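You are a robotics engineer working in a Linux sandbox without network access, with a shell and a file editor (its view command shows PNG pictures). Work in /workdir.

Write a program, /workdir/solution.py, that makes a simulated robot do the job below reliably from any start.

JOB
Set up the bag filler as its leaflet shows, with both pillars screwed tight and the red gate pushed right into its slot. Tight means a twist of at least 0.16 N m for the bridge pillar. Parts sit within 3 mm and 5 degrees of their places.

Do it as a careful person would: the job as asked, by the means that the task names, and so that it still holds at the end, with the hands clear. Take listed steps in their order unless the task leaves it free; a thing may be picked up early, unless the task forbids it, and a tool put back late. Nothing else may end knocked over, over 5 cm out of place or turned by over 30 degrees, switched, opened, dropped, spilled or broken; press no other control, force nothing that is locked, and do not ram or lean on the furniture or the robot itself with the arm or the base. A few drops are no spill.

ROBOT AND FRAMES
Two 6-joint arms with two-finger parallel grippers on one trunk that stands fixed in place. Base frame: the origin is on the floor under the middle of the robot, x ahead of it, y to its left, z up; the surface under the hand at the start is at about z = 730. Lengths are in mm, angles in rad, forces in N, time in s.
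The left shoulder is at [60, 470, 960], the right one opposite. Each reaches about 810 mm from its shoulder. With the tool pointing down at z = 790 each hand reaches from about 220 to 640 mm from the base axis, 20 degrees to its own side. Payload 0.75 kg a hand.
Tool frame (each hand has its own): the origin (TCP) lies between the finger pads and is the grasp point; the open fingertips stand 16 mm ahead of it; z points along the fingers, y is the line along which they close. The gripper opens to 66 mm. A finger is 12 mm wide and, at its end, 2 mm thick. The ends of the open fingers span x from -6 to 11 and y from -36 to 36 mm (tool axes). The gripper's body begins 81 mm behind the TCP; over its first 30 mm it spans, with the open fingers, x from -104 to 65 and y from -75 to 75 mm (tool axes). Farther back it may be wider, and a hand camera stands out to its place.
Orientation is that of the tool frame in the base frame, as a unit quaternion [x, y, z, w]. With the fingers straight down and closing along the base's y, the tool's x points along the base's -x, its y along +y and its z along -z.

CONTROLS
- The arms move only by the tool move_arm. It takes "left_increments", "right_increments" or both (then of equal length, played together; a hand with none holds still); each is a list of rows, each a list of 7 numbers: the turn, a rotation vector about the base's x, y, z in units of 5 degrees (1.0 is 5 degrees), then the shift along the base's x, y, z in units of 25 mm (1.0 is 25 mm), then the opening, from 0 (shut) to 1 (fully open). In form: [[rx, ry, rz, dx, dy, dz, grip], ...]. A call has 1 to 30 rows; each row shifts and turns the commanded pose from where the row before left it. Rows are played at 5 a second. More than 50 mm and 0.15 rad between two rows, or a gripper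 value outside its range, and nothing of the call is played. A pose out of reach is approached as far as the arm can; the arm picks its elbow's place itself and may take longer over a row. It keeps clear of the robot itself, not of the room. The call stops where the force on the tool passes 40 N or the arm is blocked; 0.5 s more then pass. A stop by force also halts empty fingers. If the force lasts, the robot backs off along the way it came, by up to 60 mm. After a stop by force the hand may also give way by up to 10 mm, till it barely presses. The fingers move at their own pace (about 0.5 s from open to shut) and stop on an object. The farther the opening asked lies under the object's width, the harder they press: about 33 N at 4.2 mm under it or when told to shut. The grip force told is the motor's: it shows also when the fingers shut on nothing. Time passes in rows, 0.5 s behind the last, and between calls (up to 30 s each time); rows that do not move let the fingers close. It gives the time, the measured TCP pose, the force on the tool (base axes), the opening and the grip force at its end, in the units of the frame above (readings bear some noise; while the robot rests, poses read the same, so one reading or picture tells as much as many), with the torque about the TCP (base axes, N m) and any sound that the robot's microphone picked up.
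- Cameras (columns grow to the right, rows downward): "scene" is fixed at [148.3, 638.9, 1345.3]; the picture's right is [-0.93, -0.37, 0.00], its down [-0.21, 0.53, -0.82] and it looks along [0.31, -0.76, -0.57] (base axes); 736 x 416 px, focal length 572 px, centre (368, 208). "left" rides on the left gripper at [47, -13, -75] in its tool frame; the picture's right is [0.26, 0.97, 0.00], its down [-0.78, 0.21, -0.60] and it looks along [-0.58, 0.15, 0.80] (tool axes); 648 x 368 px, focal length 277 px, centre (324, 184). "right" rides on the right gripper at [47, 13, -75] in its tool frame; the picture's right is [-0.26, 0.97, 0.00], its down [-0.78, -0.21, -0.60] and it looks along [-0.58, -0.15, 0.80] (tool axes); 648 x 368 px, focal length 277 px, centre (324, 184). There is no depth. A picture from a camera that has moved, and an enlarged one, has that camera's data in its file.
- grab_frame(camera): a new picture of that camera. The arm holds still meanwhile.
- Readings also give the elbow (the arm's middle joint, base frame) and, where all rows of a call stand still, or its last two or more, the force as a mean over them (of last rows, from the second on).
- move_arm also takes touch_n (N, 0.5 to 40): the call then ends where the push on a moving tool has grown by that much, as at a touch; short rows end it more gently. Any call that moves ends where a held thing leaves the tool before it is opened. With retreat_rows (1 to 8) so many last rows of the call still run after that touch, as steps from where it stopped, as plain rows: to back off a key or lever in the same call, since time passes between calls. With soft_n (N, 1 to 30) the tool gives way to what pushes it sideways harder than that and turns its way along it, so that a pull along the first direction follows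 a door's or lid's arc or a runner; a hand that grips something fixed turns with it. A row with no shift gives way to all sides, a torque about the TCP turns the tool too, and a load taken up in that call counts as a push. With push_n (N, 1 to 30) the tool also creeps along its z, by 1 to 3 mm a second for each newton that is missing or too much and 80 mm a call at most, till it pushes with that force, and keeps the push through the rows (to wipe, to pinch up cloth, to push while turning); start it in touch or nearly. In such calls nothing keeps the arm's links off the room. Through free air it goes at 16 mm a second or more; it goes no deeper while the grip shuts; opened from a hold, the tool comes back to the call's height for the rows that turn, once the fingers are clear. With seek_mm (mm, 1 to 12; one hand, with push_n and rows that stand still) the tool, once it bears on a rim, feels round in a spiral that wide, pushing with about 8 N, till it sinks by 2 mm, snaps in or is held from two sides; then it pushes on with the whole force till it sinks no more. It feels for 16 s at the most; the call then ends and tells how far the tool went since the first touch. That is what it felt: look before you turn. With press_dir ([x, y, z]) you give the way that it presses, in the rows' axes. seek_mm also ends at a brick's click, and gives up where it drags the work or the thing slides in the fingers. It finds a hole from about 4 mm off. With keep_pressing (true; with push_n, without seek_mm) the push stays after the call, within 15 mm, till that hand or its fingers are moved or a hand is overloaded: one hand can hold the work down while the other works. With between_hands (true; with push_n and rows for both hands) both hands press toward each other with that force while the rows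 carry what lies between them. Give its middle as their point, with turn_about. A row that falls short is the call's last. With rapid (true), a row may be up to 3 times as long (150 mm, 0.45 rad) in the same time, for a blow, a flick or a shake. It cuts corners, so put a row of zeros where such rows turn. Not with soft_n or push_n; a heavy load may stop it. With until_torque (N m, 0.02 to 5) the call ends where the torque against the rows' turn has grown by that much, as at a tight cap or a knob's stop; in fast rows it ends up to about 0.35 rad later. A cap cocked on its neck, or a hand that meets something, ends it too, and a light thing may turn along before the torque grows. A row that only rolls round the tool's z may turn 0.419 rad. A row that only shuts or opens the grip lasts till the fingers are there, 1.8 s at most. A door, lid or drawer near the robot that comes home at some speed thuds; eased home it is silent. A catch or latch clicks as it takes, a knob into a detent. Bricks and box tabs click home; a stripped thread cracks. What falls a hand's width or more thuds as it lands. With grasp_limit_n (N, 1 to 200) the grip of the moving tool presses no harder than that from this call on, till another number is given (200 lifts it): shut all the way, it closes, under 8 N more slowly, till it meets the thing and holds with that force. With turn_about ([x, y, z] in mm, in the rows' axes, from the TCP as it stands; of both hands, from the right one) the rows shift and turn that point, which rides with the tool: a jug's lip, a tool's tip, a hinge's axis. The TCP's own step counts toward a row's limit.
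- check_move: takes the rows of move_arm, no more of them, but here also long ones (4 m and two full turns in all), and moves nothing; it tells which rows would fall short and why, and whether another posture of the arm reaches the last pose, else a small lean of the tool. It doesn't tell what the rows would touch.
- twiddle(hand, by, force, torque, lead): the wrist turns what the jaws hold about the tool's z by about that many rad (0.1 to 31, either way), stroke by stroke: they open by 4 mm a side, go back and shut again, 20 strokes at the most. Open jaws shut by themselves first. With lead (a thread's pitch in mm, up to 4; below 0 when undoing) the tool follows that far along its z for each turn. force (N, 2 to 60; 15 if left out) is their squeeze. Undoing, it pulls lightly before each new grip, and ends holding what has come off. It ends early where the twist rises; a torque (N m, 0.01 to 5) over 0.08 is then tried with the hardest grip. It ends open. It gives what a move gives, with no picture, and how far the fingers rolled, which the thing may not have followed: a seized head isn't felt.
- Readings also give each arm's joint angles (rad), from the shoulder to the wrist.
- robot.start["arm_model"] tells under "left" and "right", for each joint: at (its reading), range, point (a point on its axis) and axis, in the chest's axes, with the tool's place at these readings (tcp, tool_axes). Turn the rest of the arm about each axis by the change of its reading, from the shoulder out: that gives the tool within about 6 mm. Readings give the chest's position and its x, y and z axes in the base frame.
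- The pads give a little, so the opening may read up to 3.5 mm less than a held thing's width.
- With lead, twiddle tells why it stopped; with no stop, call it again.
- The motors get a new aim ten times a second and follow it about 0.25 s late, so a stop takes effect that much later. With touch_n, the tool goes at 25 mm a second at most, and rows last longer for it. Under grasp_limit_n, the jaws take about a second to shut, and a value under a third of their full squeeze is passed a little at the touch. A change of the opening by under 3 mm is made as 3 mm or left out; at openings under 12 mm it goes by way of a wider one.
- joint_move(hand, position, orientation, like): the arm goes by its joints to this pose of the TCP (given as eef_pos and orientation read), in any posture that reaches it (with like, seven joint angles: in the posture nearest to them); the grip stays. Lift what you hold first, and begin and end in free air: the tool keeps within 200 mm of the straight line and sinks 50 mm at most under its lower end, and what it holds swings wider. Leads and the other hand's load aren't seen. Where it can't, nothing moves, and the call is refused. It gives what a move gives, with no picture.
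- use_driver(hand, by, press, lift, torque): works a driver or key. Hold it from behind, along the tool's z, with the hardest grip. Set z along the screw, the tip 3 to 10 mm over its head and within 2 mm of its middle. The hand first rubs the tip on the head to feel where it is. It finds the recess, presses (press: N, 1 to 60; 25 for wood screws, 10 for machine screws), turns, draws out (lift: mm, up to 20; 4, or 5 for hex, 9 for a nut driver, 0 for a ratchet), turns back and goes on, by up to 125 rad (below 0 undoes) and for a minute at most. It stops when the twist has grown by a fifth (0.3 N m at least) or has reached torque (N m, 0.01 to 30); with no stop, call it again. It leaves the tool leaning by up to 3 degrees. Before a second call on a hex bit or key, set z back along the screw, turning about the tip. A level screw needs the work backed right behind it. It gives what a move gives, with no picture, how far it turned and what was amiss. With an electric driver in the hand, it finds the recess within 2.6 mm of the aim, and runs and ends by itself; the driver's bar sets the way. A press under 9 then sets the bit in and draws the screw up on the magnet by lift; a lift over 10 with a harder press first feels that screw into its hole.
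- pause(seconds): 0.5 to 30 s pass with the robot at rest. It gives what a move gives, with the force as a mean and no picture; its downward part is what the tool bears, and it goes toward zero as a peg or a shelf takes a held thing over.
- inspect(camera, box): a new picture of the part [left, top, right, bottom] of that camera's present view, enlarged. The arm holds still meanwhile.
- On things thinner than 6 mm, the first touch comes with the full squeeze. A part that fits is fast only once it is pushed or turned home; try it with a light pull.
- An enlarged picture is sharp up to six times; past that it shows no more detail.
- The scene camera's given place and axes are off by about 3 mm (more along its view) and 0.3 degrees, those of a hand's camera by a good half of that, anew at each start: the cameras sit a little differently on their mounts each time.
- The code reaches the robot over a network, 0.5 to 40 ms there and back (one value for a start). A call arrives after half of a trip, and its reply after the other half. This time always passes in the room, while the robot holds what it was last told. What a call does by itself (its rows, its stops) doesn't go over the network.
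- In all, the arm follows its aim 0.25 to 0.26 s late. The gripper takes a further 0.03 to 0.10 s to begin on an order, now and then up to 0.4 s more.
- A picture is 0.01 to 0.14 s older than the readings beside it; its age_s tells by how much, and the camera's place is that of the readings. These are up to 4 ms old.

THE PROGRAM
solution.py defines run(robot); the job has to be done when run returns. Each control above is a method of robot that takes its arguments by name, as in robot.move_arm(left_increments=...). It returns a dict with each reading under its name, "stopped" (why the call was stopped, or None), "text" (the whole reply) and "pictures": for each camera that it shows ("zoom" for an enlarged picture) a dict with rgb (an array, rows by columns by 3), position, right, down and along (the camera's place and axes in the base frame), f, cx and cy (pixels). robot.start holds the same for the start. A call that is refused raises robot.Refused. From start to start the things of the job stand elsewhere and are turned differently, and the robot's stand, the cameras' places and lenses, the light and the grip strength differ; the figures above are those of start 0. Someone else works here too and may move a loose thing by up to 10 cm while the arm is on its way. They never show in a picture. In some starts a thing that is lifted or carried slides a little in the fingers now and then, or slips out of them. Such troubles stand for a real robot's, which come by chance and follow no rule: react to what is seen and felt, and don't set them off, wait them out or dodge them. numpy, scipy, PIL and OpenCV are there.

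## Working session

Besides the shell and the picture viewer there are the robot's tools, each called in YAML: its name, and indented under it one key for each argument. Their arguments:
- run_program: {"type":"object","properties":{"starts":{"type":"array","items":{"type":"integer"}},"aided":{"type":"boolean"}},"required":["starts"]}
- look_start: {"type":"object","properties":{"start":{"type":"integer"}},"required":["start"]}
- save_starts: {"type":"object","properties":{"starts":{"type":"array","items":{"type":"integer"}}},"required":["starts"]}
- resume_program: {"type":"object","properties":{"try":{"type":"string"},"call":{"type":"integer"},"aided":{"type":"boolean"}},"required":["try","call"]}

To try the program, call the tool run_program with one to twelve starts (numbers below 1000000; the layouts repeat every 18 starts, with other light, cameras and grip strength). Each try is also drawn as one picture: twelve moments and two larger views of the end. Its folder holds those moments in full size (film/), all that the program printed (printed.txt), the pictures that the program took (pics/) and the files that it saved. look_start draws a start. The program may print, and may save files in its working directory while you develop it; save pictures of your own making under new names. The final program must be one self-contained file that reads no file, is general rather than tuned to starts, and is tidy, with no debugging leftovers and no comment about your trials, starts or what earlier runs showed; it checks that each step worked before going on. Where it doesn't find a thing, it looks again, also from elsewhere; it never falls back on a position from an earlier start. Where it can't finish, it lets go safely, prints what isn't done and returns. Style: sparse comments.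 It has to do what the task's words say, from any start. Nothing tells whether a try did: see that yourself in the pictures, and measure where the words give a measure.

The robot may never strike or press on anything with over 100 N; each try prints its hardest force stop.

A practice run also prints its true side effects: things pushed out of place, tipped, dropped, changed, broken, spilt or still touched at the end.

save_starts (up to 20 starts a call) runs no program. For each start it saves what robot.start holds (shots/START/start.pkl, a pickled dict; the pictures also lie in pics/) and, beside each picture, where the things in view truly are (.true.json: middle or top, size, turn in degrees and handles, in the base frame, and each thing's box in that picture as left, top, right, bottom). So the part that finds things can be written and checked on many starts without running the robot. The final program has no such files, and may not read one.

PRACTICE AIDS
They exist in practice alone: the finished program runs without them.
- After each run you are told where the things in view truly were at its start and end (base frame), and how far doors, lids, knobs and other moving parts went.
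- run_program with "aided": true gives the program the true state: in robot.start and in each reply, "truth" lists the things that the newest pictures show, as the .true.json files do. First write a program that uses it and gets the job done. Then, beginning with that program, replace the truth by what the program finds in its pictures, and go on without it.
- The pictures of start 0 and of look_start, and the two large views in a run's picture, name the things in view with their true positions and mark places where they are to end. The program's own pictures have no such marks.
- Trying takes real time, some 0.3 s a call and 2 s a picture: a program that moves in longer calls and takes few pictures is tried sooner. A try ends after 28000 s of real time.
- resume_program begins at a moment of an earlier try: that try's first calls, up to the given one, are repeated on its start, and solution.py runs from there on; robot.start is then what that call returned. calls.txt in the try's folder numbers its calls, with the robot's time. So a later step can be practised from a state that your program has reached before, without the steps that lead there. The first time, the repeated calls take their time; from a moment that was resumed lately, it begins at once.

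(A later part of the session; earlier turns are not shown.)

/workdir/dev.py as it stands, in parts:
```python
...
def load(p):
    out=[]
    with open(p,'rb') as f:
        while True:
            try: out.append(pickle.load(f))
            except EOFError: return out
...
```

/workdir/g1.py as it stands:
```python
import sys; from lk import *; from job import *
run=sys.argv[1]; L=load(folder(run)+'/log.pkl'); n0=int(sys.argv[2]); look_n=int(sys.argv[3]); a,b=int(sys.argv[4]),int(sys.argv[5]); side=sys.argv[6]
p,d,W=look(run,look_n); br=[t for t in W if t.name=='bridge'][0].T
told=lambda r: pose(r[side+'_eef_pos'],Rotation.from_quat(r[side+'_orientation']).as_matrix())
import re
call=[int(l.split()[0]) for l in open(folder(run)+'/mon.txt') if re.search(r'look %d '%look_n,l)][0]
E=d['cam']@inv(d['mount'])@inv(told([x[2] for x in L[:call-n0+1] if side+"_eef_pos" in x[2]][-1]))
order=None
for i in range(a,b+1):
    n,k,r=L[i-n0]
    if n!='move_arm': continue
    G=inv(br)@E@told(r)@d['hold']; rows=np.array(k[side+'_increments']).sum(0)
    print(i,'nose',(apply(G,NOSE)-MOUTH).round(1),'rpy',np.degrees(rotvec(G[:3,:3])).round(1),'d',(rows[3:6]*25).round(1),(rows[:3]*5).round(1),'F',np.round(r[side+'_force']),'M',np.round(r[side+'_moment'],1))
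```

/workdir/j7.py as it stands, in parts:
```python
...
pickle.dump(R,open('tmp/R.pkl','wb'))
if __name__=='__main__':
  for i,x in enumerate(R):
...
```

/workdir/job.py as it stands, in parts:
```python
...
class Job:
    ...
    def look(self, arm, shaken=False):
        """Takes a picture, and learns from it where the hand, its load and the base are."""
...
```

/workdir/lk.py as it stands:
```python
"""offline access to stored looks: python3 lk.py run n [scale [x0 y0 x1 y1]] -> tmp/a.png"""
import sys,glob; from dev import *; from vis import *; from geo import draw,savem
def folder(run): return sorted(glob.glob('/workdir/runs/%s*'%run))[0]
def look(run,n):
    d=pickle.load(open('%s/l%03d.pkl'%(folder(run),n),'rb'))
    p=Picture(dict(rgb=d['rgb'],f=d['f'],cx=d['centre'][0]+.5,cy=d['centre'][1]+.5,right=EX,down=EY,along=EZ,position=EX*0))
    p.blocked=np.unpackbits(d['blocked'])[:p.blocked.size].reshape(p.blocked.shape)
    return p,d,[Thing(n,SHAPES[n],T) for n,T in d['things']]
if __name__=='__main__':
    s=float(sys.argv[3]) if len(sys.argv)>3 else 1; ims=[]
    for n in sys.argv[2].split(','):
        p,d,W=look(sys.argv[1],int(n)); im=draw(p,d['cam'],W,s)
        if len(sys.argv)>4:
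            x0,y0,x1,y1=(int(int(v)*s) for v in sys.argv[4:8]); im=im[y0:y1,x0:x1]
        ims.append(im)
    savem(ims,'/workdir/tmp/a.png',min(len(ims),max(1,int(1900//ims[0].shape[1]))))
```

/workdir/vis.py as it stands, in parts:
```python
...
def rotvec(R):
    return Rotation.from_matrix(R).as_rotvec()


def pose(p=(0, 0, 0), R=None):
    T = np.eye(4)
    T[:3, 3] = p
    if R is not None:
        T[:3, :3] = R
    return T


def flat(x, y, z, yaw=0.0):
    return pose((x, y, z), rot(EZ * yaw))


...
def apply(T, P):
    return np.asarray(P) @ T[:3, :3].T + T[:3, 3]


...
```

```bash
cd /workdir && sed 's/  */ /g' runs/034_start1/mon.txt | cut -c1-170 | head -70; ls runs/034_start1 | head -30; grep -n "def slide_gate" -A60 tmp/job_v1.py | head -90
```

```text
 600 PICK gate 2 left t0 w24 az0>0 to [382. 39. 739.] cost 0.9
 604 look 1 l [381.3 178.9 884.1] surp [-0.4 0.41 0.09 0.04 -0.02 0.03] base [0. 0. 0.] cam 0.95/140 base 0.61/11
 604 watch gate [415.19 179.23 750.6 ] moved [ 0.43 -0.23 -0.7 0. 0. -0.19] gate 0.94/83
 604 others gate 0.94/83
 605 grip 42 42.70 0.00 shift [ 0.55 -1.75 -0.24 -0.25 0.11 0.21]
 607 look 2 l [383.3 181.2 822.4] surp [ 0.1 0.36 0.56 0.01 -0.11 -0.03] base [0. 0. 0.] cam 1.00/143 base 0.00/0 base 0.00/0
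 607 watch gate [415.18 179.32 750.13] moved [-0.01 0.09 -0.47 -0. 0. 0.02] gate 0.95/108
 607 settle 0 [ 0.48 -1.72 -3.23 0.14 0.19 0.07]
 609 look 3 l [384.4 179.9 774.3] surp [-0.07 0.36 0.07 0.01 0.07 -0.04] base [0. 0. 0.] cam 0.91/117 base 0.00/0 base 0.00/0
 609 watch gate [415.21 179.33 750.4 ] moved [ 0.03 0.01 0.27 -0. 0. 0.11] gate 0.85/132
 609 settle 0 [-0.55 -0.47 0.07 -0.05 -0.11 0.06]
 610 grip 0 22.80 33.10 shift [-0.17 -0.14 -0.71 0.11 0.15 0.04]
 612 look 4 l [385.2 179.6 808. ] surp [-0.06 -0.16 -0.05 -0.01 0.01 -0.02] base [0. 0. 0.] gate 0.95/56 gate 0.95/56 gate 0.97/57 gate 0.51/30 gate 0.52/32 cam 1.00/109 
 612 PUT
 615 look 5 l [352.1 42.7 798.5] surp [ 1.07 1.43 -0.25 0.12 -0.07 0.12] base [ 0.01 -0.19 0. ] gate 0.95/56 gate 0.95/56 gate 0.86/51 gate 0.56/33 gate 0.56/34 cam 1.00/
 620 settle 4 [-0.56 -0.15 -0.12 -0.38 -0.16 0.25]
 623 advance 3 to 8 reached 3.72 off [-0.32 0.67 0.29 0.59 0.53 -0.2 ] F [-2.5 3. 2.7]
 624 look 6 l [350. 39.9 766.3] surp [-0.42 -0.41 -0.15 0.04 -0.01 -0.05] base [0. 0. 0.] gate 0.95/55 gate 0.95/55 gate 0.98/58 gate 0.54/32 gate 0.55/34 cam 1.00/47 bas
 628 advance 4 to -9 reached -1.19 off [ 0.48 -1.49 -0.02 0.21 -0.05 -0.12] F [ 0.3 0.9 13.3]
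 629 look 7 l [351. 37.9 761.3] surp [-0.14 -0.19 -0.08 0.02 0.01 -0.02] base [0. 0. 0.] gate 0.95/55 gate 0.95/55 gate 0.84/49 gate 0.56/33 gate 0.57/35 cam 1.00/41 base
 629 RELEASE
 631 grip 42 41.80 0.00 shift [-0.02 -0.45 0.38 -0.1 -0.09 -0.04]
 633 look 8 l [352.1 37.4 799.1] surp [-0.34 -0.45 -0.4 -0.05 0.04 -0.04] base [ 0.04 0.14 -0.02] cam 0.99/180 base 1.00/42
 633 watch gate [382.11 36.97 738.49] moved [-0.06 -2.53 -0.51 0. 0. -0.56] gate 0.88/106
 633 PICK gate 1 right t6 w24 az0>0 to [501. -49. 842.] cost 1.4
 637 look 9 r [336.7 37.8 871.1] surp [-0.42 -0.23 -0.06 -0.01 0.01 0.09] base [0.08 0.13 0.02] cam 0.91/526 base 0.83/347
 637 watch gate [382.32 36.69 738.16] moved [ 0.22 -0.28 -0.34 -0. 0. -0.02] gate 0.99/82
 637 others cover 0.78/71 gate 0.99/82
 638 grip 42 41.60 0.10 shift [ 0.87 1.85 -0.56 0.35 -0.23 0.09]
 640 look 10 r [353.6 34.3 808.9] surp [-0.2 -0.09 -0.04 -0.07 -0. 0.08] base [ 0.03 0.05 -0.01] cam 0.91/243 base 0.82/127
 640 watch gate [382.26 36.77 738. ] moved [-0.07 0.08 -0.16 -0. 0. 0.06] gate 0.98/112
 642 settle 2 [ 1.55 -0.31 3.32 -0. -0.39 0.16]
 644 look 11 r [347.5 36.8 758.8] surp [ 0.49 -0.2 -0.24 0. 0.08 -0.03] base [ 0.13 0.11 -0.01] cam 0.87/129 base 0.82/88
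 644 watch gate [382.21 36.98 738.44] moved [-0.04 0.21 0.43 -0. 0. 0.03] gate 0.89/130
 650 settle 6 [-0.1 0.62 -1.89 0.08 -0.21 -0.19]
 651 grip 0 22.80 33.00 shift [ 0.04 0.07 0.47 0.05 -0.04 -0.16]
 653 look 12 r [349.2 36.1 802.5] surp [ 0.04 0.13 -0.43 0. -0.03 0.09] base [ 0.04 -0. -0.01] gate 0.91/51 gate 0.91/51 gate 0.69/37 gate 0.55/31 gate 0.47/28 cam 0.93/1
 653 STATE 653
 657 look 13 r [417.2 -42.2 906.9] surp [-0.24 0.11 0.03 -0. 0.07 0.01] base [-0.02 0.04 0.02] gate 0.94/51 gate 0.94/51 gate 0.67/36 gate 0.57/33 gate 0.45/27 cam 0.96/1
 659 look 14 r [423.4 -43.4 888.5] surp [ 0.04 0.03 0.25 0.02 -0. -0.01] base [-0.25 0.06 0.01] gate 0.96/52 gate 0.95/53 gate 0.67/36 gate 0.55/31 gate 0.35/18 cam 0.94/
 659 settle 0 [ 0.51 0.61 1.13 0.24 -0.35 -0.02]
 664 advance 5 to -0.50 reached -5.50 off [-1.43 -2.22 0.12 -0.23 0.15 0.13] F [3.5 5.3 4.7]
 665 look 15 r [422.4 -45.1 870.9] surp [ 0. 0.04 0.08 -0.01 -0. -0.01] base [-0.02 -0.07 0.07] gate 0.96/53 gate 0.96/52 gate 0.75/40 gate 0.28/13 gate 0.32/16 cam 0.76/
 681 advance 5 to -12 reached 30.94 off [-0.01 1.66 -3.89 -1.03 -0.07 0.03] F [-10.6 -9. -1. ]
 682 look 16 r [436.5 -47.2 864.4] surp [-0.26 0.07 -0.21 -0.04 0.01 0.01] base [ 0.29 -0.09 0.02] gate 0.70/26 gate 0.95/36 gate 0.94/32 gate 0.26/10 gate 0.20/9 cam 0.9
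 682 RESULT 0 0 0 0 short 30.94 depth 9.38
 688 look 17 r [419.9 -45.3 904.7] surp [-0.15 -0.01 -0.08 0.04 0.01 -0.01] base [0.12 0.09 0.02] gate 0.98/54 gate 0.98/53 gate 0.98/53 gate 0.52/29 gate 0.50/30 cam 0.9
 690 look 18 r [424.9 -46.2 886.9] surp [-0.03 -0.04 0.12 -0.02 0.01 0. ] base [-0.14 0.14 -0.04] gate 0.98/54 gate 0.98/52 gate 0.81/44 gate 0.31/16 gate 0.42/23 cam 0.9
 692 settle 2 [-0.51 0.36 4.17 -0.05 -0.05 -0.14]
 698 advance 6 to -0.50 reached -1.57 off [ 0.25 0.24 -0.03 0.28 -0.07 -0.08] F [3.2 3.6 4.4]
 699 look 19 r [425.3 -44.6 874.3] surp [-0.02 -0. -0.09 -0. 0.01 -0.01] base [0.05 0. 0.02] gate 0.96/53 gate 0.96/53 gate 0.81/44 gate 0.42/16 gate 0.31/14 cam 0.86/142
 723 advance 13 to -12 reached 4.28 off [ 0.28 1.54 -0.27 -1.76 0.57 0.02] F [-13.4 -10.4 -4.2]
 724 look 20 r [464.6 -49.1 868.6] surp [-0.16 0.15 0.09 0.01 0.02 -0.05] base [ 0.07 -0.12 0.1 ] gate 0.87/20 gate 0.42/16 gate 0.50/11 gate 0.40/10 gate 0.41/13 cam 0.8
 724 RESULT 2 0 0 0 short 4.28 depth 36.43
 730 look 21 r [418.5 -41.3 906.8] surp [ 0.03 0.01 0.01 -0.01 -0.01 0. ] base [-0.22 0.04 -0.06] gate 0.96/53 gate 0.96/53 gate 0.81/44 gate 0.54/30 gate 0.47/28 cam 0.9
 732 look 22 r [424.2 -39.9 889.1] surp [ 0.04 0.04 0.05 -0.01 0.01 0.01] base [-0.24 -0.09 -0.09] gate 0.96/53 gate 0.96/53 gate 0.80/43 gate 0.30/16 gate 0.36/20 cam 0.
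 735 settle 3 [ 0.49 0.51 0.49 0.32 -0.21 0.04]
 742 advance 7 to -0.50 reached -1.47 off [-0.18 0.16 0.49 -0.09 0.45 0.21] F [2.4 4.1 5.1]
 743 look 23 r [425.1 -40.8 875.2] surp [ 0.01 -0.07 0.13 0. 0. 0.01] base [-0.31 0.27 -0.1 ] gate 0.96/52 gate 0.96/52 gate 0.81/44 gate 0.42/16 gate 0.30/14 cam 0.95/16
 770 advance 16 to -12 reached -1.08 off [ 0.68 -0.42 -1.02 -0.89 1.43 -0.06] F [-18.1 -15.4 1.9]
 771 look 24 r [469.5 -47. 867.8] surp [-0.48 -0.14 -0.06 0.03 -0.01 -0. ] base [ 0.55 -0.06 0.09] gate 0.86/19 gate 0.86/19 gate 0.91/20 gate 0.43/10 gate 0.32/9 cam 0.8
 771 RESULT -2 0 0 0 short -1.08 depth 41.46
 777 look 25 r [419.2 -42.4 906.4] surp [-0.04 -0.04 -0.02 -0. 0. -0.01] base [0.12 0.16 0.03] gate 0.98/53 gate 0.98/53 gate 1.00/54 gate 0.49/28 gate 0.49/30 cam 1.00/1
 779 look 26 r [426. -41.4 888.8] surp [ 0.06 -0.15 0.19 -0.04 -0.03 0. ] base [-0.54 0.31 -0.01] gate 0.98/53 gate 0.98/53 gate 0.83/45 gate 0.27/14 gate 0.44/24 cam 0.9
 782 settle 3 [-0.3 0.52 1.53 -0.21 -0.16 0.1 ]
 788 advance 6 to -0.50 reached -2.75 off [-0.43 -0.29 0.33 0.1 0.28 -0.06] F [6.8 7.4 4.1]
 789 look 27 r [424.9 -41.7 873.3] surp [ 0.03 -0. -0.1 -0.02 0.02 0. ] base [ 0.25 -0.24 -0.02] gate 0.96/53 gate 0.96/53 gate 0.98/53 gate 0.33/15 gate 0.12/8 cam 0.81/
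 813 advance 13 to -12 reached 14.19 off [ 1. -0.1 0.25 -1.56 2.08 -0.04] F [-14.5 -13.6 -2. ]
 814 look 28 r [455.9 -47.3 868.7] surp [-0.16 0.18 -0.15 -0.01 -0.02 -0. ] base [ 0.21 -0.3 0.08] gate 0.89/25 gate 0.89/24 gate 0.90/19 gate 0.31/9 gate 0.21/8 cam 0.91
 814 RESULT 0 1.50 0 0 short 14.19 depth 26.95
calls.txt
film
film.png
l001.pkl
l002.pkl
l003.pkl
l004.pkl
l005.pkl
l006.pkl
l007.pkl
l008.pkl
l009.pkl
l010.pkl
l011.pkl
l012.pkl
l013.pkl
l014.pkl
l015.pkl
l016.pkl
l017.pkl
l018.pkl
l019.pkl
l020.pkl
l021.pkl
l022.pkl
l023.pkl
l024.pkl
l025.pkl
l026.pkl
l027.pkl
278:    def slide_gate(self):
279-        seat = self.mounted[self.bridge] @ pose(MOUTH - NOSE + EX * SLOT_DEPTH)
280-        stage = self.bring(self.gate, seat)
281-        arm = stage.arm
282-
283-        def at(depth, side=0.0, lift=0.0, yaw=0.0, dip=0.0):
284-            nose = pose(MOUTH + [depth, side * arm.sign, lift], rot(-EZ * yaw * arm.sign) @ rot(EY * dip))
285-            return self.bridge.T @ nose @ pose(-NOSE) @ inv(arm.hold)
286-
287-        self.travel(arm, at(-14, -1.5, 30, .09, .05))
288-        for offset in (0, 1, -1, 0):
289-            def above(lift):
290-                return at(-6, offset - 1.5, lift, .09, .05)
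291-
292-            self.look(arm)
293-            self.check(arm, arm.go(above(13), 5))
294-            self.look(arm)
295-            arm.settle(above(13), apply(arm.hold, NOSE), 1, .012, 5)
296-            self.advance(arm, above, -.5, 1, NOSE, step=2)
297-            self.look(arm)
298-            # One corner goes in first and is led against its wall, which brings the other one in line.
299-            path = [arm.pose] + [at(depth, side + offset * yaw / .09, -.5, yaw, .03) for depth, side, yaw in (
300-                (-3.5, -1.5, .09), (-1.5, -1.5, .09), (.3, -1.5, .09), (1, -.4, .09), (2, .8, .09), (3.5, .6, .06), (5, .3, .03), (7, 0, 0))]
301-            for A, B in zip(path, path[1:]):
302-                self.check(arm, arm.step(arm.joints_for(B) - arm.joints_for(A), learn=False))
303-            short = self.advance(arm, lambda s: at(SLOT_DEPTH - s), -12, 1, NOSE, lag=7)
304-            if short < SLOT_DEPTH - 12:
305-                break
306-            arm.relax()
307-            self.check(arm, arm.go(at(-12, 0, 1), 4))
308-        else:
309-            raise Trouble("the gate does not go into its slot")
310-        self.release(arm, stage.grip.opening)
311-        self.confirm(arm, self.gate, seat)
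312-
313-    def next_pillar(self):
314-        """The loose pillar and the free stud that make the easiest pair."""
315-        studs = [y for y in (-STUD_Y, STUD_Y) if not any(abs(self.mounted[p][1, 3] - y) < 9 for p in self.pillars if p in self.mounted)]
316-        loose = [p for p in self.pillars if p not in self.mounted]
317-        costs = [plan_move(self.arms, p, self.base.T @ pose((0, studs[0], BASE_TOP + THREAD)), self.board, self.obstacles(p))[0]
318-                 for p in loose]
319-        return loose[int(np.argmin(costs))], studs[0]
320-
321-    def twist(self, arm):
322-        return -arm.moment @ arm.pose[:3, 2]
323-
324-    def screw(self, pillar, y):
325-        stud = pose((0, y, BASE_TOP))
326-        arm, tool, heading, sweep = plan_strokes(self.arms, self.base.T @ stud, self.obstacles(pillar))
327-        height = THREAD
328-
329-        def hand(turned, press=0.0):
330-            return self.base.T @ stud @ flat(0, 0, height - press, heading - turned) @ tool
331-
332-        def swing(a, b, press=0.0):
333-            angles = np.linspace(a, b, int(abs(b - a) / .11) + 2)[1:]
334-            qs = [arm.joints_for(hand(angle, press)) for angle in angles]
335-            self.check(arm, arm.play(arm.trace(qs, arm.joints_for(hand(a, press)) if press else None)))
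336-
337-        self.travel(arm, raised(hand(sweep), LIFT))
338-        arm.set_grip(40)
```

```bash
cd /workdir && python3 g1.py 037 600 14 655 672 right | sed 's/  */ /g'; echo; python3 g1.py 037 600 17 688 704 right| sed 's/  */ /g'; echo ; python3 g1.py 034 600 23 741 760 right | sed 's/  */ /g'
```

```text
655 nose [-5.1 -4.8 7.6] rpy [-0.8 6.6 -7.1] d [ 0. 0.2 -2. ] [0.1 0. 0.1] F [ 0. -0. 4.] M [-0.2 0. 0. ]
656 nose [-5. -4.3 4.1] rpy [-0.7 6.6 -6.6] d [-0.1 0. -2. ] [0. 0. 0.] F [2. 2. 2.] M [-0.2 0. -0. ]
657 nose [-5.1 -5. 1.6] rpy [-0.7 6.6 -6.8] d [-0. -0.2 -2.2] [-0. 0. -0.4] F [2. 3. 4.] M [-0.2 0.1 0.1]
658 nose [-5.4 -5.5 -1.1] rpy [-0.7 6.6 -7. ] d [-0.1 -0.3 -3.3] [-0. 0. -0.1] F [-8. -9. 0.] M [ 0.2 -0.3 0.1]
659 nose [-5.5 -5.6 -1.3] rpy [-0.8 6.7 -7. ] d [ 1. 0.6 -0.7] [ 0.2 -0.1 -0. ] F [-3. -3. 3.] M [-0.2 -0. 0.1]
660 nose [-4.9 -5.2 -0.8] rpy [-0.6 6.6 -7.2] d [1.3 0.1 2. ] [-0.1 0.1 0.2] F [-10. -11. 1.] M [ 0.1 -0.3 -0. ]
661 nose [-4.4 -5.5 -0.7] rpy [-0.6 6.6 -7.2] d [ 1.4 -0.1 -0.9] [-0. 0. -0.] F [-7. -9. 2.] M [-0. -0.2 -0. ]
662 nose [-3.1 -4.8 -1.5] rpy [-0.5 6.6 -7.2] d [ 1.4 0. -1.2] [-0. 0. -0.] F [ -9. -11. 2.] M [ 0.1 -0.4 -0.1]
663 nose [-2.6 -4.5 -1.7] rpy [-0.5 6.6 -7.2] d [ 1.3 0.5 -1. ] [-0.1 0. 0. ] F [-10. -11. 2.] M [ 0.1 -0.4 -0. ]
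664 nose [-0.7 -2.6 -1.8] rpy [-0.5 6.5 -7.3] d [ 1.4 2.3 -1. ] [-0. 0. 0.] F [-11. -11. 4.] M [ 0.1 -0.4 -0. ]
665 nose [ 1. -0.8 -3.3] rpy [-0.5 6.6 -7.4] d [ 1.1 1.8 -1. ] [-0. 0. 0.] F [-10. -12. 2.] M [ 0.1 -0.4 -0.1]
666 nose [ 2. -0.1 -4.6] rpy [-0.8 6.9 -7.6] d [ 1.1 1.6 -0.6] [ 0. -0. 0.3] F [-12. -13. 3.] M [ 0. -0.3 -0.1]
667 nose [ 3.1 -0.1 -5.8] rpy [-0.8 7.3 -5.8] d [ 1.8 -1.4 16.2] [ 1.3 -1. 1.2] F [10. 12. -0.] M [ 0. -0.1 -0.1]
668 nose [ 3.8 -0.3 -5.8] rpy [-0.7 7.1 -5.2] d [ 1.5 -1.3 -0.6] [0.4 0. 1.5] F [ 9. 12. 0.] M [-0.2 0.1 -0.2]
669 nose [ 6.5 -0.1 -5.3] rpy [-0.2 7.5 -3.3] d [ 1.8 -2.7 -0.8] [ 0.1 -0.1 1.1] F [11. 13. 1.] M [-0.2 0. -0.1]
670 nose [ 8.5 -0.2 -5.3] rpy [-0.1 7.5 -2.2] d [ 0.9 -1.7 -2.4] [0.2 0.3 0.8] F [ 0. 1. -1.] M [ 0.1 -0.4 0. ]
671 nose [10.3 -0.1 -5.6] rpy [ 0.3 7.3 -1.6] d [ 2.2 -1.6 -1.3] [ 0.2 -0. 0.8] F [ 8. 11. 1.] M [-0.1 0.1 -0.1]
672 nose [11.5 -0.4 -5.2] rpy [ 0.2 7.2 -1.4] d [-3.4 2.7 -1.5] [-0.1 0. -0.3] F [-1. -1. -2.] M [ 0.1 -0.1 0. ]

688 nose [-6.5 -8.3 5. ] rpy [-0.7 6.7 -7.1] d [ 0.1 0.4 -2.5] [ 0.1 -0. 0.1] F [-4. -5. 2.] M [-0.2 0. -0.1]
689 nose [-6. -7.4 2.8] rpy [-0.6 6.7 -6.9] d [ 0.4 0.5 -2.4] [ 0.1 -0.1 0.1] F [-3. -4. 2.] M [-0.2 0.1 -0. ]
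690 nose [-4.8 -6.5 0.9] rpy [-0.4 6.5 -6.9] d [ 0.2 0. -3.1] [-0. 0. -0.1] F [0. 1. 3.] M [-0.2 0. -0. ]
691 nose [-4.5 -6.3 -1.5] rpy [-0.4 6.5 -6.9] d [ 0.3 -0.2 -2.2] [-0.1 0.1 -0. ] F [-0. 1. 3.] M [-0.2 0.1 -0. ]
692 nose [-3.8 -6.8 -1. ] rpy [-0.5 6.3 -6.9] d [2.9 1.5 4.4] [ 0.1 -0.3 0.1] F [-6. -9. 1.] M [0.3 0. 0. ]
693 nose [-1.7 -7. -1.2] rpy [-0.5 6.3 -6.9] d [ 1.3 -0.1 -0.9] [-0. 0. -0.] F [ -7. -10. -1.] M [ 0.2 -0. 0. ]
694 nose [-0.5 -6.7 -1.4] rpy [-0.5 6.3 -6.9] d [ 1.3 -0. -1. ] [-0. 0. -0.] F [ -7. -10. -0.] M [ 0.2 -0. -0. ]
695 nose [ 1.3 -6. -2.8] rpy [-0.5 6.3 -6.9] d [ 1.2 0.5 -1.1] [-0.1 0.1 -0. ] F [ -8. -10. -1.] M [ 0.2 -0. 0. ]
696 nose [ 2.1 -4.8 -4.3] rpy [-0.5 6.3 -6.9] d [ 1.3 2.3 -0.6] [0. 0. 0.] F [ -8. -10. -0.] M [ 0.2 -0. -0. ]
697 nose [ 3.4 -3.1 -5. ] rpy [-0.5 6.3 -6.9] d [ 1.1 1.8 -0.1] [ 0. -0. 0.] F [ -8. -10. -0.] M [ 0.2 -0.1 0. ]
698 nose [ 3.9 -1.2 -4.4] rpy [-0.6 6.3 -6.5] d [1.1 1.6 0. ] [ 0.1 -0.1 0.3] F [ -8. -10. -1.] M [ 0.1 -0.2 0. ]
699 nose [ 4.2 -0.8 -5.2] rpy [-0.8 6.3 -5.2] d [ 0.6 -2.8 11. ] [ 1.2 -0.8 1.3] F [10. 13. -1.] M [-0.2 0. 0. ]
700 nose [ 6.2 0. -5.3] rpy [-0.6 6.2 -3.6] d [ 2.1 -2.2 -0.7] [ 0.2 -0.2 1.5] F [ 8. 12. -0.] M [-0.1 0.1 -0.1]
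701 nose [ 8.1 0.8 -5.3] rpy [-0.4 6.4 -2.5] d [ 2.2 -2.3 -0.8] [ 0.2 -0.1 1.1] F [ 8. 13. -0.] M [-0.2 -0. -0.1]
702 nose [ 8.4 1.2 -5.3] rpy [-0.1 6.3 -1.8] d [ 2. -1.7 -1.2] [0.2 0. 0.8] F [4. 9. 1.] M [-0.2 -0.1 -0.1]
703 nose [ 9. 1.9 -5.4] rpy [-0. 6.4 -0.8] d [ 2.4 -1.9 -0.4] [ 0.2 -0.1 0.8] F [ 4. 10. 4.] M [-0.4 -0.1 -0.2]
704 nose [ 8.8 2. -4.7] rpy [-0.1 6.3 -0.7] d [-6.9 6.1 -3.2] [-0.4 0.3 0.1] F [-4. -7. -2.] M [ 0.2 -0. 0. ]

741 nose [-4.9 -1.6 2.6] rpy [-0.9 6.3 -7.3] d [-0.3 0.1 -2.7] [ 0. 0.1 -0. ] F [0. 1. 3.] M [-0.2 0.1 0. ]
742 nose [-6.3 -1.5 -1.3] rpy [-1.1 6.8 -7. ] d [-0.3 0. -1.9] [-0. 0.1 0. ] F [2. 4. 5.] M [-0.2 -0.1 0. ]
744 nose [-5.4 -1.8 -2.8] rpy [-1.1 5.7 -7.6] d [3.6 0.5 9.6] [ 0.5 -2. -0.5] F [8. 9. 1.] M [ 0. 0.1 -0. ]
745 nose [-4.9 -1.7 -2.1] rpy [-1.3 5.2 -7.3] d [ 1.8 -0.2 -3.2] [-0.2 -0.6 -0.3] F [ 1. 1. -0.] M [-0.1 0.1 0. ]
746 nose [-1.6 -2.1 -1.1] rpy [-1.1 5. -7.4] d [ 1.4 -0.4 -6.6] [-0.7 0.7 0.4] F [-7. -8. -0.] M [0.1 0. 0. ]
747 nose [ 1.3 -0.8 -1.2] rpy [-1. 4.9 -7.4] d [2.6 0.6 0. ] [ 0. -0. -0.] F [ -9. -12. -1.] M [ 0.2 -0.1 -0.1]
748 nose [ 6.4 -0.9 -1.8] rpy [-1.3 4.3 -8.2] d [ 2.5 4.6 -0.7] [ 0.4 -1.2 -0.2] F [-12. -15. -0.] M [ 0.2 -0. -0.1]
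749 nose [ 6.9 -0.9 -1.8] rpy [-1.7 4.6 -9.1] d [0.5 1.5 0.2] [-0.4 0.4 -0.5] F [-13. -15. 2.] M [-0. -0.2 -0.2]
750 nose [ 7.6 -0.8 -1.8] rpy [ -1.6 4. -10.5] d [ 2.9 3.5 -0.4] [ 0. -0.9 -0.9] F [-15. -17. 2.] M [ 0. -0. -0.3]
751 nose [ 8.1 -0.2 -3.9] rpy [-1.3 3.6 -8.6] d [ 4. -6.3 12.3] [ 0.9 -1.3 1.1] F [11. 14. 0.] M [-0.2 0.2 -0.1]
752 nose [ 9.2 -0.6 -3.9] rpy [-0.9 2.4 -5.6] d [-0.4 -5. -2.8] [ 0. -1.1 2. ] F [12. 14. -1.] M [-0. 0.1 0. ]
753 nose [10.5 -1.2 -3.6] rpy [-0.7 1.1 -2.9] d [ 0.6 -4.7 -2.6] [ 0.3 -1.3 2.1] F [11. 15. -2.] M [-0. 0.2 -0. ]
754 nose [11.1 -1.7 -3.2] rpy [-0.3 0.1 -1.4] d [ 1. -4. -1.7] [ 0.1 -1.2 1.2] F [11. 14. -1.] M [-0. 0.2 0.1]
755 nose [11.9 -1.6 -3.3] rpy [-0.5 0. -0.6] d [ 2.3 0.2 -10.7] [-0.7 0.5 0.9] F [-9. -9. -1.] M [ 0. -0. -0.]
756 nose [14.2 -1. -3. ] rpy [-0.3 0.4 -0.6] d [1.6 1.6 1.2] [0.5 0.1 0.2] F [-12. -11. -2.] M [ 0. -0. -0.]
757 nose [16.2 -0.7 -2.6] rpy [-0.4 0.5 -0.5] d [2.3 0.2 1.1] [ 0.1 -0.1 0.2] F [-12. -11. -2.] M [ 0.1 0. -0. ]
758 nose [17.2 -0.6 -2.6] rpy [-0.4 0.5 -0.3] d [ 1.3 -0.9 -0.4] [-0.3 0.3 0.2] F [-11. -10. -2.] M [ 0. 0. -0.]
759 nose [21. -0.5 -1.1] rpy [-0.3 0.4 -0.4] d [2.6 0.5 1. ] [ 0.2 -0.1 0. ] F [-11. -11. -4.] M [ 0.2 0. -0. ]
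760 nose [23.1 -0.2 -1.1] rpy [-0.2 0.6 -0.1] d [1.7 1. 0.7] [0.3 0.1 0.1] F [-8. -8. -1.] M [-0.2 0.2 0. ]
```

```bash
cd /workdir && python3 lk.py 037 14,15,33,35 1.0 && ls start0/pics
```

```text
000_left.json
000_left.png
000_right.json
000_right.png
000_scene.json
000_scene.png
```

View /workdir/tmp/a.png

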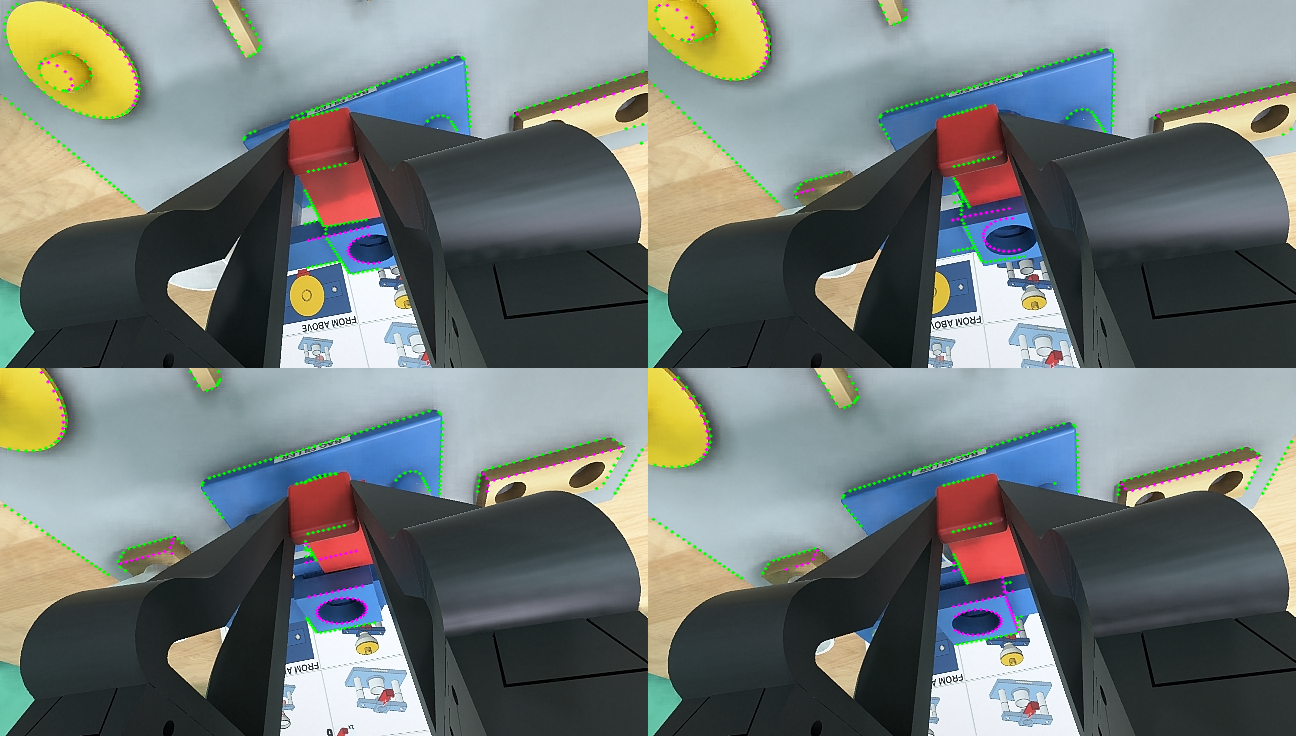

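```bash
cd /workdir && cat dev.py && python3 -c "
from dev import *
L=load('runs/037_start1/log.pkl')
for i in (60,238):
    n,k,r=L[i]; print(n,list(r.keys()), list(r.get('pictures',{})) )
    for t in r.get('truth',[]):
        if 'gate' in t['name'] or 'bridge' in t['name'] or 'base' in t['name']: print(t)
"
```

```text
import numpy as np, pickle
from scipy.spatial.transform import Rotation as Ro
np.set_printoptions(precision=2,suppress=True,linewidth=200)
class Log:
    def __init__(s,robot):
        s.r=robot; s.start=robot.start; s.Refused=robot.Refused; s.f=open('log.pkl','wb'); s.n=0
        s.put('start',{},robot.start)
    def put(s,name,k,r):
        pickle.dump((name,k,r),s.f); s.f.flush()
    def __getattr__(s,name):
        def f(**k):
            s.n+=1
            r=getattr(s.r,name)(**k); s.put(name,k,r); return r
        return f
def load(p):
    out=[]
    with open(p,'rb') as f:
        while True:
            try: out.append(pickle.load(f))
            except EOFError: return out
D=Ro.from_quat([0,1,0,0])
class Simple:
    def __init__(s,robot):
        s.r=robot; st=robot.start
        s.cmd={h:[np.array(st[h+'_eef_pos']),Ro.from_quat(st[h+'_orientation'])] for h in('left','right')}
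    def mv(s,h,p,R=None,g=1,n=None,quiet=True,**k):
        cmd=s.cmd
        p=np.array(p,float); R=cmd[h][1] if R is None else R
        d=p-cmd[h][0]; w=(R*cmd[h][1].inv()).as_rotvec()
        n=n or int(max(1,np.ceil(np.linalg.norm(d)/25),np.ceil(np.linalg.norm(w)/0.12)))
        r=s.r.move_arm(**{h+'_increments':[list(w/n/np.radians(5))+list(d/n/25)+[g]]*n},**k)
        cmd[h]=[p,R]
        if not quiet or r['stopped']: print(h,p,'t',r['t'],'err',np.array(r[h+'_eef_pos'])-p,np.degrees((Ro.from_quat(r[h+'_orientation'])*R.inv()).as_rotvec()),'F',r[h+'_force'],r[h+'_moment'],r['stopped'])
        return r
def ori(az,tilt,roll=0):
    return Ro.from_euler('z',az,degrees=True)*Ro.from_euler('y',-tilt,degrees=True)*D*Ro.from_euler('z',roll,degrees=True)
def projp(pic,P):
    d=np.atleast_2d(P)-np.array(pic['position']); z=d@np.array(pic['along'])
    return np.c_[pic['cx']+pic['f']*(d@np.array(pic['right']))/z,pic['cy']+pic['f']*(d@np.array(pic['down']))/z]
def rayp(pic,u,v):
    return np.array(pic['along'])+np.array(pic['right'])*(u-pic['cx'])/pic['f']+np.array(pic['down'])*(v-pic['cy'])/pic['f']
def atz(pic,u,v,z):
    d=rayp(pic,u,v);o=np.array(pic['position']); return o+d*(z-o[2])/d[2]
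move_arm ['stopped', 'text', 't', 'left_eef_pos', 'left_orientation', 'left_force', 'left_moment', 'left_grip_width', 'left_gripper_force', 'left_joint angles', 'left_elbow', 'right_eef_pos', 'right_orientation', 'right_force', 'right_moment', 'right_grip_width', 'right_gripper_force', 'right_joint angles', 'right_elbow', "right joints allow a turn about the tool's z of", 'chest position', 'chest axes', 'truth', 'pictures'] []
{'name': 'hopper bridge', 'centre': [506.0, -50.0, 840.0], 'size': [166.0, 56.0, 38.0], 'yaw': -90.0, 'tilt': 0, 'foot_top_z': [821.0, 859.0]}
{'name': 'slide gate', 'centre': [447.0, -48.0, 859.0], 'size': [34.0, 74.0, 24.0], 'yaw': -98.0, 'tilt': 7, 'foot_top_z': [842.0, 876.0]}
{'name': 'bridge pillar', 'centre': [510.0, -118.0, 805.0], 'size': [24.0, 24.0, 99.0], 'yaw': -131.0, 'tilt': 0, 'foot_top_z': [755.0, 854.0]}
{'name': 'bridge pillar', 'centre': [511.0, 18.0, 805.0], 'size': [24.0, 24.0, 99.0], 'yaw': -113.0, 'tilt': 0, 'foot_top_z': [755.0, 854.0]}
{'name': 'filler base', 'centre': [511.0, -50.0, 753.0], 'size': [190.0, 100.0, 28.0], 'yaw': -90.0, 'tilt': 0, 'foot_top_z': [739.0, 767.0]}
move_arm ['stopped', 'text', 't', 'left_eef_pos', 'left_orientation', 'left_force', 'left_moment', 'left_grip_width', 'left_gripper_force', 'left_joint angles', 'left_elbow', 'right_eef_pos', 'right_orientation', 'right_force', 'right_moment', 'right_grip_width', 'right_gripper_force', 'right_joint angles', 'right_elbow', "right joints allow a turn about the tool's z of", 'chest position', 'chest axes', 'truth', 'pictures'] []
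{'name': 'hopper bridge', 'centre': [506.0, -49.0, 840.0], 'size': [166.0, 56.0, 38.0], 'yaw': -90.0, 'tilt': 0, 'foot_top_z': [821.0, 859.0]}
{'name': 'slide gate', 'centre': [454.0, -37.0, 861.0], 'size': [34.0, 74.0, 24.0], 'yaw': -90.0, 'tilt': 11, 'foot_top_z': [842.0, 880.0]}
{'name': 'bridge pillar', 'centre': [511.0, -118.0, 805.0], 'size': [24.0, 24.0, 99.0], 'yaw': -131.0, 'tilt': 0, 'foot_top_z': [755.0, 854.0]}
{'name': 'bridge pillar', 'centre': [511.0, 18.0, 805.0], 'size': [24.0, 24.0, 99.0], 'yaw': -113.0, 'tilt': 0, 'foot_top_z': [755.0, 854.0]}
{'name': 'filler base', 'centre': [511.0, -50.0, 753.0], 'size': [190.0, 100.0, 28.0], 'yaw': -90.0, 'tilt': 0, 'foot_top_z': [739.0, 767.0]}
```

```bash
cd /workdir && python3 g1.py 037 600 32 818 851 right | sed 's/  */ /g'
```

```text
818 nose [-4.4 -4.1 4.8] rpy [-0.2 5. -5.9] d [-0.2 0.1 -2.5] [ 0. 0. -0.] F [-0. -0. 2.] M [-0.2 0.1 -0. ]
819 nose [-5. -4.9 1.8] rpy [-0.2 5. -5.9] d [-0.2 -0.3 -2. ] [-0.1 0.1 -0. ] F [0. 1. 3.] M [-0.2 0.1 -0. ]
820 nose [-5.3 -5.7 -1.6] rpy [-0.2 5. -5.9] d [-0.1 -0.1 -3.8] [ 0.1 -0. 0. ] F [0. 1. 3.] M [-0.2 0.1 -0. ]
821 nose [-4.1 -5.9 -3.8] rpy [-0.3 4.9 -5.9] d [ 1.1 1.6 -0.7] [ 0.4 -0.3 -0. ] F [-3. -4. 2.] M [-0.2 0.2 -0. ]
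822 nose [-3.2 -5. -4.8] rpy [-0.1 4.9 -5.8] d [2.7 0.7 1.6] [ 0.3 -0.2 0.1] F [-6. -8. 1.] M [-0.1 0. 0. ]
823 nose [-1.3 -4.5 -3.8] rpy [ 0.1 4.7 -5.8] d [1.4 0.1 0.4] [ 0. -0.1 -0. ] F [-7. -9. -1.] M [ 0.1 -0.2 0. ]
824 nose [ 0.5 -4.4 -3.8] rpy [ 0.1 4.7 -5.9] d [ 1.8 -0.4 -0.2] [-0. -0.1 0. ] F [ -7. -11. -1.] M [ 0.2 -0.2 0. ]
825 nose [ 2. -4. -4.3] rpy [ 0. 4.6 -5.9] d [ 1.6 0.3 -0.1] [-0.1 -0. -0.1] F [-7. -9. -1.] M [ 0.3 -0. 0. ]
826 nose [ 3.8 -1.8 -4.6] rpy [-0.1 4.6 -6.1] d [ 1.4 2.4 -0.1] [ 0. -0. 0.] F [ -7. -11. -0.] M [ 0.2 -0. 0. ]
827 nose [ 5.5 0.1 -4.2] rpy [-0. 4.5 -6.2] d [1.4 2.2 0.7] [-0. -0. -0.] F [ -7. -10. -0.] M [ 0.2 -0.1 -0. ]
828 nose [ 6.5 3.3 -4.4] rpy [-0. 4.6 -5.7] d [ 0.8 2.3 -0.2] [0.2 0.1 0.3] F [ -6. -10. -0.] M [ 0.1 -0.2 0.1]
829 nose [ 6.7 4.6 -6.9] rpy [ 0.1 4.7 -4.6] d [ 1.7 -0.8 10.6] [ 1.2 -0.6 1.2] F [ 8. 11. -1.] M [-0.2 -0. -0. ]
830 nose [ 8.8 6.2 -5.8] rpy [ 0.3 4.7 -3.1] d [ 2.2 -2. -0.1] [ 0.3 -0.3 1.5] F [ 8. 13. -0.] M [-0.3 0. -0. ]
831 nose [ 9.3 6.9 -5.6] rpy [ 0.4 4.8 -2.2] d [ 1.8 -2. -0.9] [ 0.3 -0. 1.1] F [ 6. 12. 1.] M [-0.4 -0. -0.1]
832 nose [ 9.8 7.7 -5.7] rpy [ 0.8 4.9 -1.2] d [ 2.1 -1.8 -1.2] [ 0.2 -0. 0.8] F [ 4. 10. 2.] M [-0.4 -0.1 -0.2]
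833 nose [10.2 8.7 -5.2] rpy [ 1.3 5.2 -0.1] d [ 1.6 -1.4 -1.5] [0.3 0.2 0.8] F [ 4. 10. 3.] M [-0.4 -0.1 -0.2]
834 nose [10.1 9.5 -5.8] rpy [1.5 5.5 0.7] d [ 1.3 -1.1 -1.4] [0.4 0.3 0.7] F [3. 8. 4.] M [-0.4 -0.1 -0.2]
835 nose [10.1 10.1 -5.5] rpy [1.5 6. 0.5] d [ 2.5 0.8 -6.6] [-0.7 0.8 -0.2] F [-12. -11. 3.] M [-0. -0.2 -0.1]
836 nose [ 9.9 10.4 -5.6] rpy [1.4 6.6 0.3] d [0.9 0.2 0.3] [ 0. 0.6 -0.2] F [-13. -12. 2.] M [-0.1 -0.2 -0.1]
837 nose [ 9.8 11. -5.6] rpy [1.4 7.1 0.4] d [ 1. -0.2 0.3] [-0.1 0.6 -0.2] F [-12. -11. 2.] M [ 0. -0.2 -0.1]
838 nose [ 9.8 11.4 -5.6] rpy [1.7 7.4 0.4] d [ 0.9 -0.4 -1.3] [-0.1 0.6 -0.1] F [-14. -11. 5.] M [-0.1 -0.3 -0.1]
839 nose [ 9.6 12.5 -5.2] rpy [1.9 7.5 0.3] d [-11.4 8.5 9.8] [ 0.9 -0.3 0.5] F [4. 6. 2.] M [-0.4 0. -0. ]
841 nose [ 9.5 12.6 -5.5] rpy [1.9 7.6 0.1] d [ 2.6 0.7 -6.7] [-0.2 0.7 -0.1] F [-10. -10. 3.] M [-0.2 -0.1 -0.1]
842 nose [ 9. 14.7 -7.1] rpy [ 2. 8. -0.] d [ 2.4 -0.1 -1.8] [-0.1 0.1 0. ] F [-13. -12. 4.] M [-0.1 -0.3 -0.2]
843 nose [ 8.5 15.5 -8.6] rpy [ 2. 8.2 -0.1] d [ 1.3 -0.8 -1.7] [-0.2 0.4 -0. ] F [-13. -12. 4.] M [-0.1 -0.4 -0.1]
844 nose [ 8.1 15.7 -8.6] rpy [2. 8.3 0.1] d [-7. 5. 8.6] [ 0.8 -0.4 -0.4] F [-4. -4. -1.] M [ 0. -0.3 0. ]
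846 nose [ 8.2 16.4 -8.5] rpy [ 2. 8.4 -0. ] d [ 2.5 -0.3 -6.5] [-0.4 0.6 0.2] F [-10. -11. 2.] M [ 0. -0.3 -0. ]
847 nose [ 8.4 16.9 -8.8] rpy [ 2. 8.5 -0. ] d [ 2.2 -0.3 -1.3] [-0.1 0.1 0. ] F [-12. -14. 4.] M [-0.1 -0.3 -0.1]
848 nose [ 8.3 17.7 -9. ] rpy [ 2. 8.6 -0.2] d [ 2.4 -0. -1.2] [-0. 0.1 0. ] F [-13. -14. 5.] M [-0.1 -0.4 -0.2]
849 nose [ 7.2 20.3 -12.6] rpy [ 1.9 9.3 -0.3] d [ 2.3 -0.2 -1.2] [-0.1 0.1 0. ] F [-15. -13. 4.] M [-0.1 -0.3 -0.2]
850 nose [ 6.6 22.4 -10. ] rpy [ 2.1 9.6 -0.3] d [-9.7 6. 8.2] [ 0.5 0.2 -0.4] F [ -8. -10. -1.] M [ 0.1 -0.1 0. ]
```

```bash
cd /workdir && cat > g2.py <<'EOF'
"""true vs believed nose at every look with the gate in hand: g2.py run n0"""
import sys,re; from lk import *; from job import *
run=sys.argv[1]; L=load(folder(run)+'/log.pkl'); n0=int(sys.argv[2]); lo,hi=(int(a) for a in sys.argv[3:5])
def tnose(tr):
    g=[t for t in tr if 'gate' in t['name']]; b=[t for t in tr if t['name']=='filler base']
    if not g or not b: return None
    g=g[0]; b=b[0]
    G=pose(g['centre'],rot(EZ*np.radians(g['yaw']+90))@rot(EY*np.radians(g['tilt'])))@pose((.5,0,-12))
    B=flat(*b['centre'][:2],821,np.radians(b['yaw']+90))
    return np.r_[apply(inv(B)@G,NOSE)-MOUTH,g['tilt'],g['yaw']-b['yaw']]
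if __name__=='__main__':
  for l in open(folder(run)+'/mon.txt'):
    m=re.search(r'^ *(\d+) +look (\d+) ',l)
    if 'RESULT' in l: print(l.strip()[:90])
    if not m or 'hold' not in l or not lo<=int(m[2])<=hi: continue
    p,d,W=look(run,int(m[2]))
    if d['held']!='gate': continue
    br=[t for t in W if t.name=='bridge'][0].T; G=inv(br)@d['cam']@inv(d['mount'])@d['hold']
    t=tnose(L[int(m[1])-n0][2]['truth'])
    print(m[1],m[2],'est',np.r_[apply(G,NOSE)-MOUTH,np.degrees(rotvec(G[:3,:3]))[1:]].round(1),'true',None if t is None else t.round(1),'hold',re.sub(' +',' ',l.split('hold')[1].strip()),'w',d['width'])
EOF
python3 g2.py 037 600 13 36 | sed 's/  */ /g'
```

```text
646 13 est [-18.9 -6.4 25.6 6.8 -6.9] true [-20.2 -4.9 27.6 7. -8. ] hold [-1.07 0.26 0.28 -1.45 -0.49 -0.69] w 22.8
648 14 est [-7.8 -3.3 14.1 6.8 -6.7] true [-8.2 -1.9 15.6 7. -8. ] hold [-1.07 0.32 0.23 -1.57 -0.5 -0.55] w 22.8
671 RESULT 0 0 0 0 0 the gate does not go into its slot
674 15 est [10. -0.8 6.3 9.7 -0. ] true [ 3.4 0.5 5.2 18. -1. ] hold [-2.67 0.44 6.92 -2.2 0.93 -1.62] w 22.8
677 16 est [-22.2 -5.6 20.7 14.1 -7.5] true [-28.5 -1.9 27.7 17. -7. ] hold [-4.72 0.31 10.2 -1.92 8.27 -1.1 ] w 22.8
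679 17 est [-7.4 -7.2 11.5 7.3 -7.1] true [-15.3 -3.1 17.2 11. -7. ] hold [-4.75 0.24 10.33 -1.69 8.28 -1.21] w 22.8
703 RESULT 2 0 0 0 0 the gate does not go into its slot
707 18 est [-15.9 4.9 27.4 6.3 -0.4] true [-23.4 8. 33.4 9. 0. ] hold [-4.72 0.17 10.22 -1.5 8.36 -1.24] w 22.8
710 19 est [-18.1 -2.4 25.6 6.4 -6.5] true [-25.9 1.4 31.8 10. -6. ] hold [-5.12 0.13 11.48 -1.46 7.81 -1.21] w 22.8
712 20 est [-5.8 -2.7 11.2 7.1 -6.6] true [-13.3 0.9 17.2 11. -7. ] hold [-5.16 0.1 11.63 -1.43 7.79 -1.28] w 22.8
728 RESULT -2 0 0 0 0 the gate does not go into its slot
731 21 est [ 8.1 7.7 27.6 7.2 -1.2] true [-0.1 10.4 34.2 11. -1. ] hold [-5.2 0.06 11.71 -1.4 7.7 -1.23] w 22.8
734 22 est [-21.6 -2.2 25.5 6.9 -6.5] true [-29.3 2.5 31.2 11. -6. ] hold [-5.23 0.02 11.79 -1.33 7.74 -1.29] w 22.8
736 23 est [-5.3 -2.4 12.2 6.9 -6.6] true [-13.3 2.5 18.2 11. -6. ] hold [-5.25 -0.02 11.91 -1.26 7.67 -1.32] w 22.8
752 RESULT 0 1 0 0 0 the gate does not go into its slot
755 24 est [ 3.9 3.2 24.9 7.3 -1.5] true [-4.1 6.4 31.2 11. -1. ] hold [-5.24 -0.02 11.9 -1.41 7.58 -1.24] w 22.8
758 25 est [-20.4 -6.2 25.3 7.3 -6.6] true [-28.3 -3.1 32.2 11. -7. ] hold [-5.25 -0.04 11.88 -1.42 7.66 -1.28] w 22.8
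760 26 est [-6.2 -4.3 12.5 7. -6.8] true [-14.3 -1.1 19.2 11. -7. ] hold [-5.24 -0.07 11.9 -1.39 7.63 -1.31] w 22.8
779 RESULT 0 -1 0 0 0 the gate does not go into its slot
782 27 est [ 8.3 8.2 25.5 6.7 -0.7] true [-0.1 10.4 32.2 11. -1. ] hold [-5.22 -0.09 11.82 -1.42 7.55 -1.31] w 22.8
785 28 est [-20. -3.2 28.1 9. -7.8] true [-28.1 1.4 35. 13. -8. ] hold [-5.22 -0.12 11.8 -1.41 7.58 -1.32] w 22.8
787 29 est [-6.2 -5. 12.2 8.9 -7.7] true [-14.1 -0.6 19. 13. -8. ] hold [-5.22 -0.13 11.82 -1.43 7.58 -1.37] w 22.8
806 RESULT 0 0 2 1 0 the gate does not go into its slot
809 30 est [ 5.4 5.2 26.2 10.1 -2.2] true [-2.1 7.9 33.4 14. -2. ] hold [-5.2 -0.14 11.82 -1.54 7.42 -1.32] w 22.8
812 31 est [-21. -3.2 25.1 5.2 -5.5] true [-29.6 0.4 31.4 9. -6. ] hold [-5.25 -0.15 11.97 -1.58 7.47 -1.31] w 22.8
814 32 est [-6.2 -4.6 12. 5.1 -5.6] true [-14.6 -0.6 18.4 9. -6. ] hold [-5.23 -0.18 11.9 -1.56 7.49 -1.34] w 22.8
840 33 est [ 7.9 11.2 -5.2 6.3 0.2] true [-0.1 14. 0.2 11. 0. ] hold [-4.89 -0.27 11.47 -1.33 6.09 -1.21] w 22.8
845 34 est [ 7.4 14. -4.2 4. -0.7] true [-0.7 16.4 -0.2 10. -1. ] hold [-4.38 -0.44 10.63 -0.97 3.04 -0.79] w 22.8
851 35 est [ 6.8 18.8 0.7 0.3 -1.9] true [-0.2 21.2 2. 8. -3. ] hold [-3.7 -0.64 10.13 -0.6 -1.93 -0.14] w 22.8
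857 36 est [ 7.3 23.4 -1.7 0.7 -2. ] true [-0.2 26.2 -0. 8. -3. ] hold [-3.71 -0.66 10.21 -0.63 -2.08 -0.08] w 22.8
857 RESULT 0 0 -2 -1 0 the gate does not go into its slot
882 RESULT 0 0 0 0 1.50 the gate does not go into its slot
940 RESULT 0 0 0 0 -1.50 the gate does not go into its slot
993 RESULT 0 0 0 0 0 the gate does not go into its slot
```

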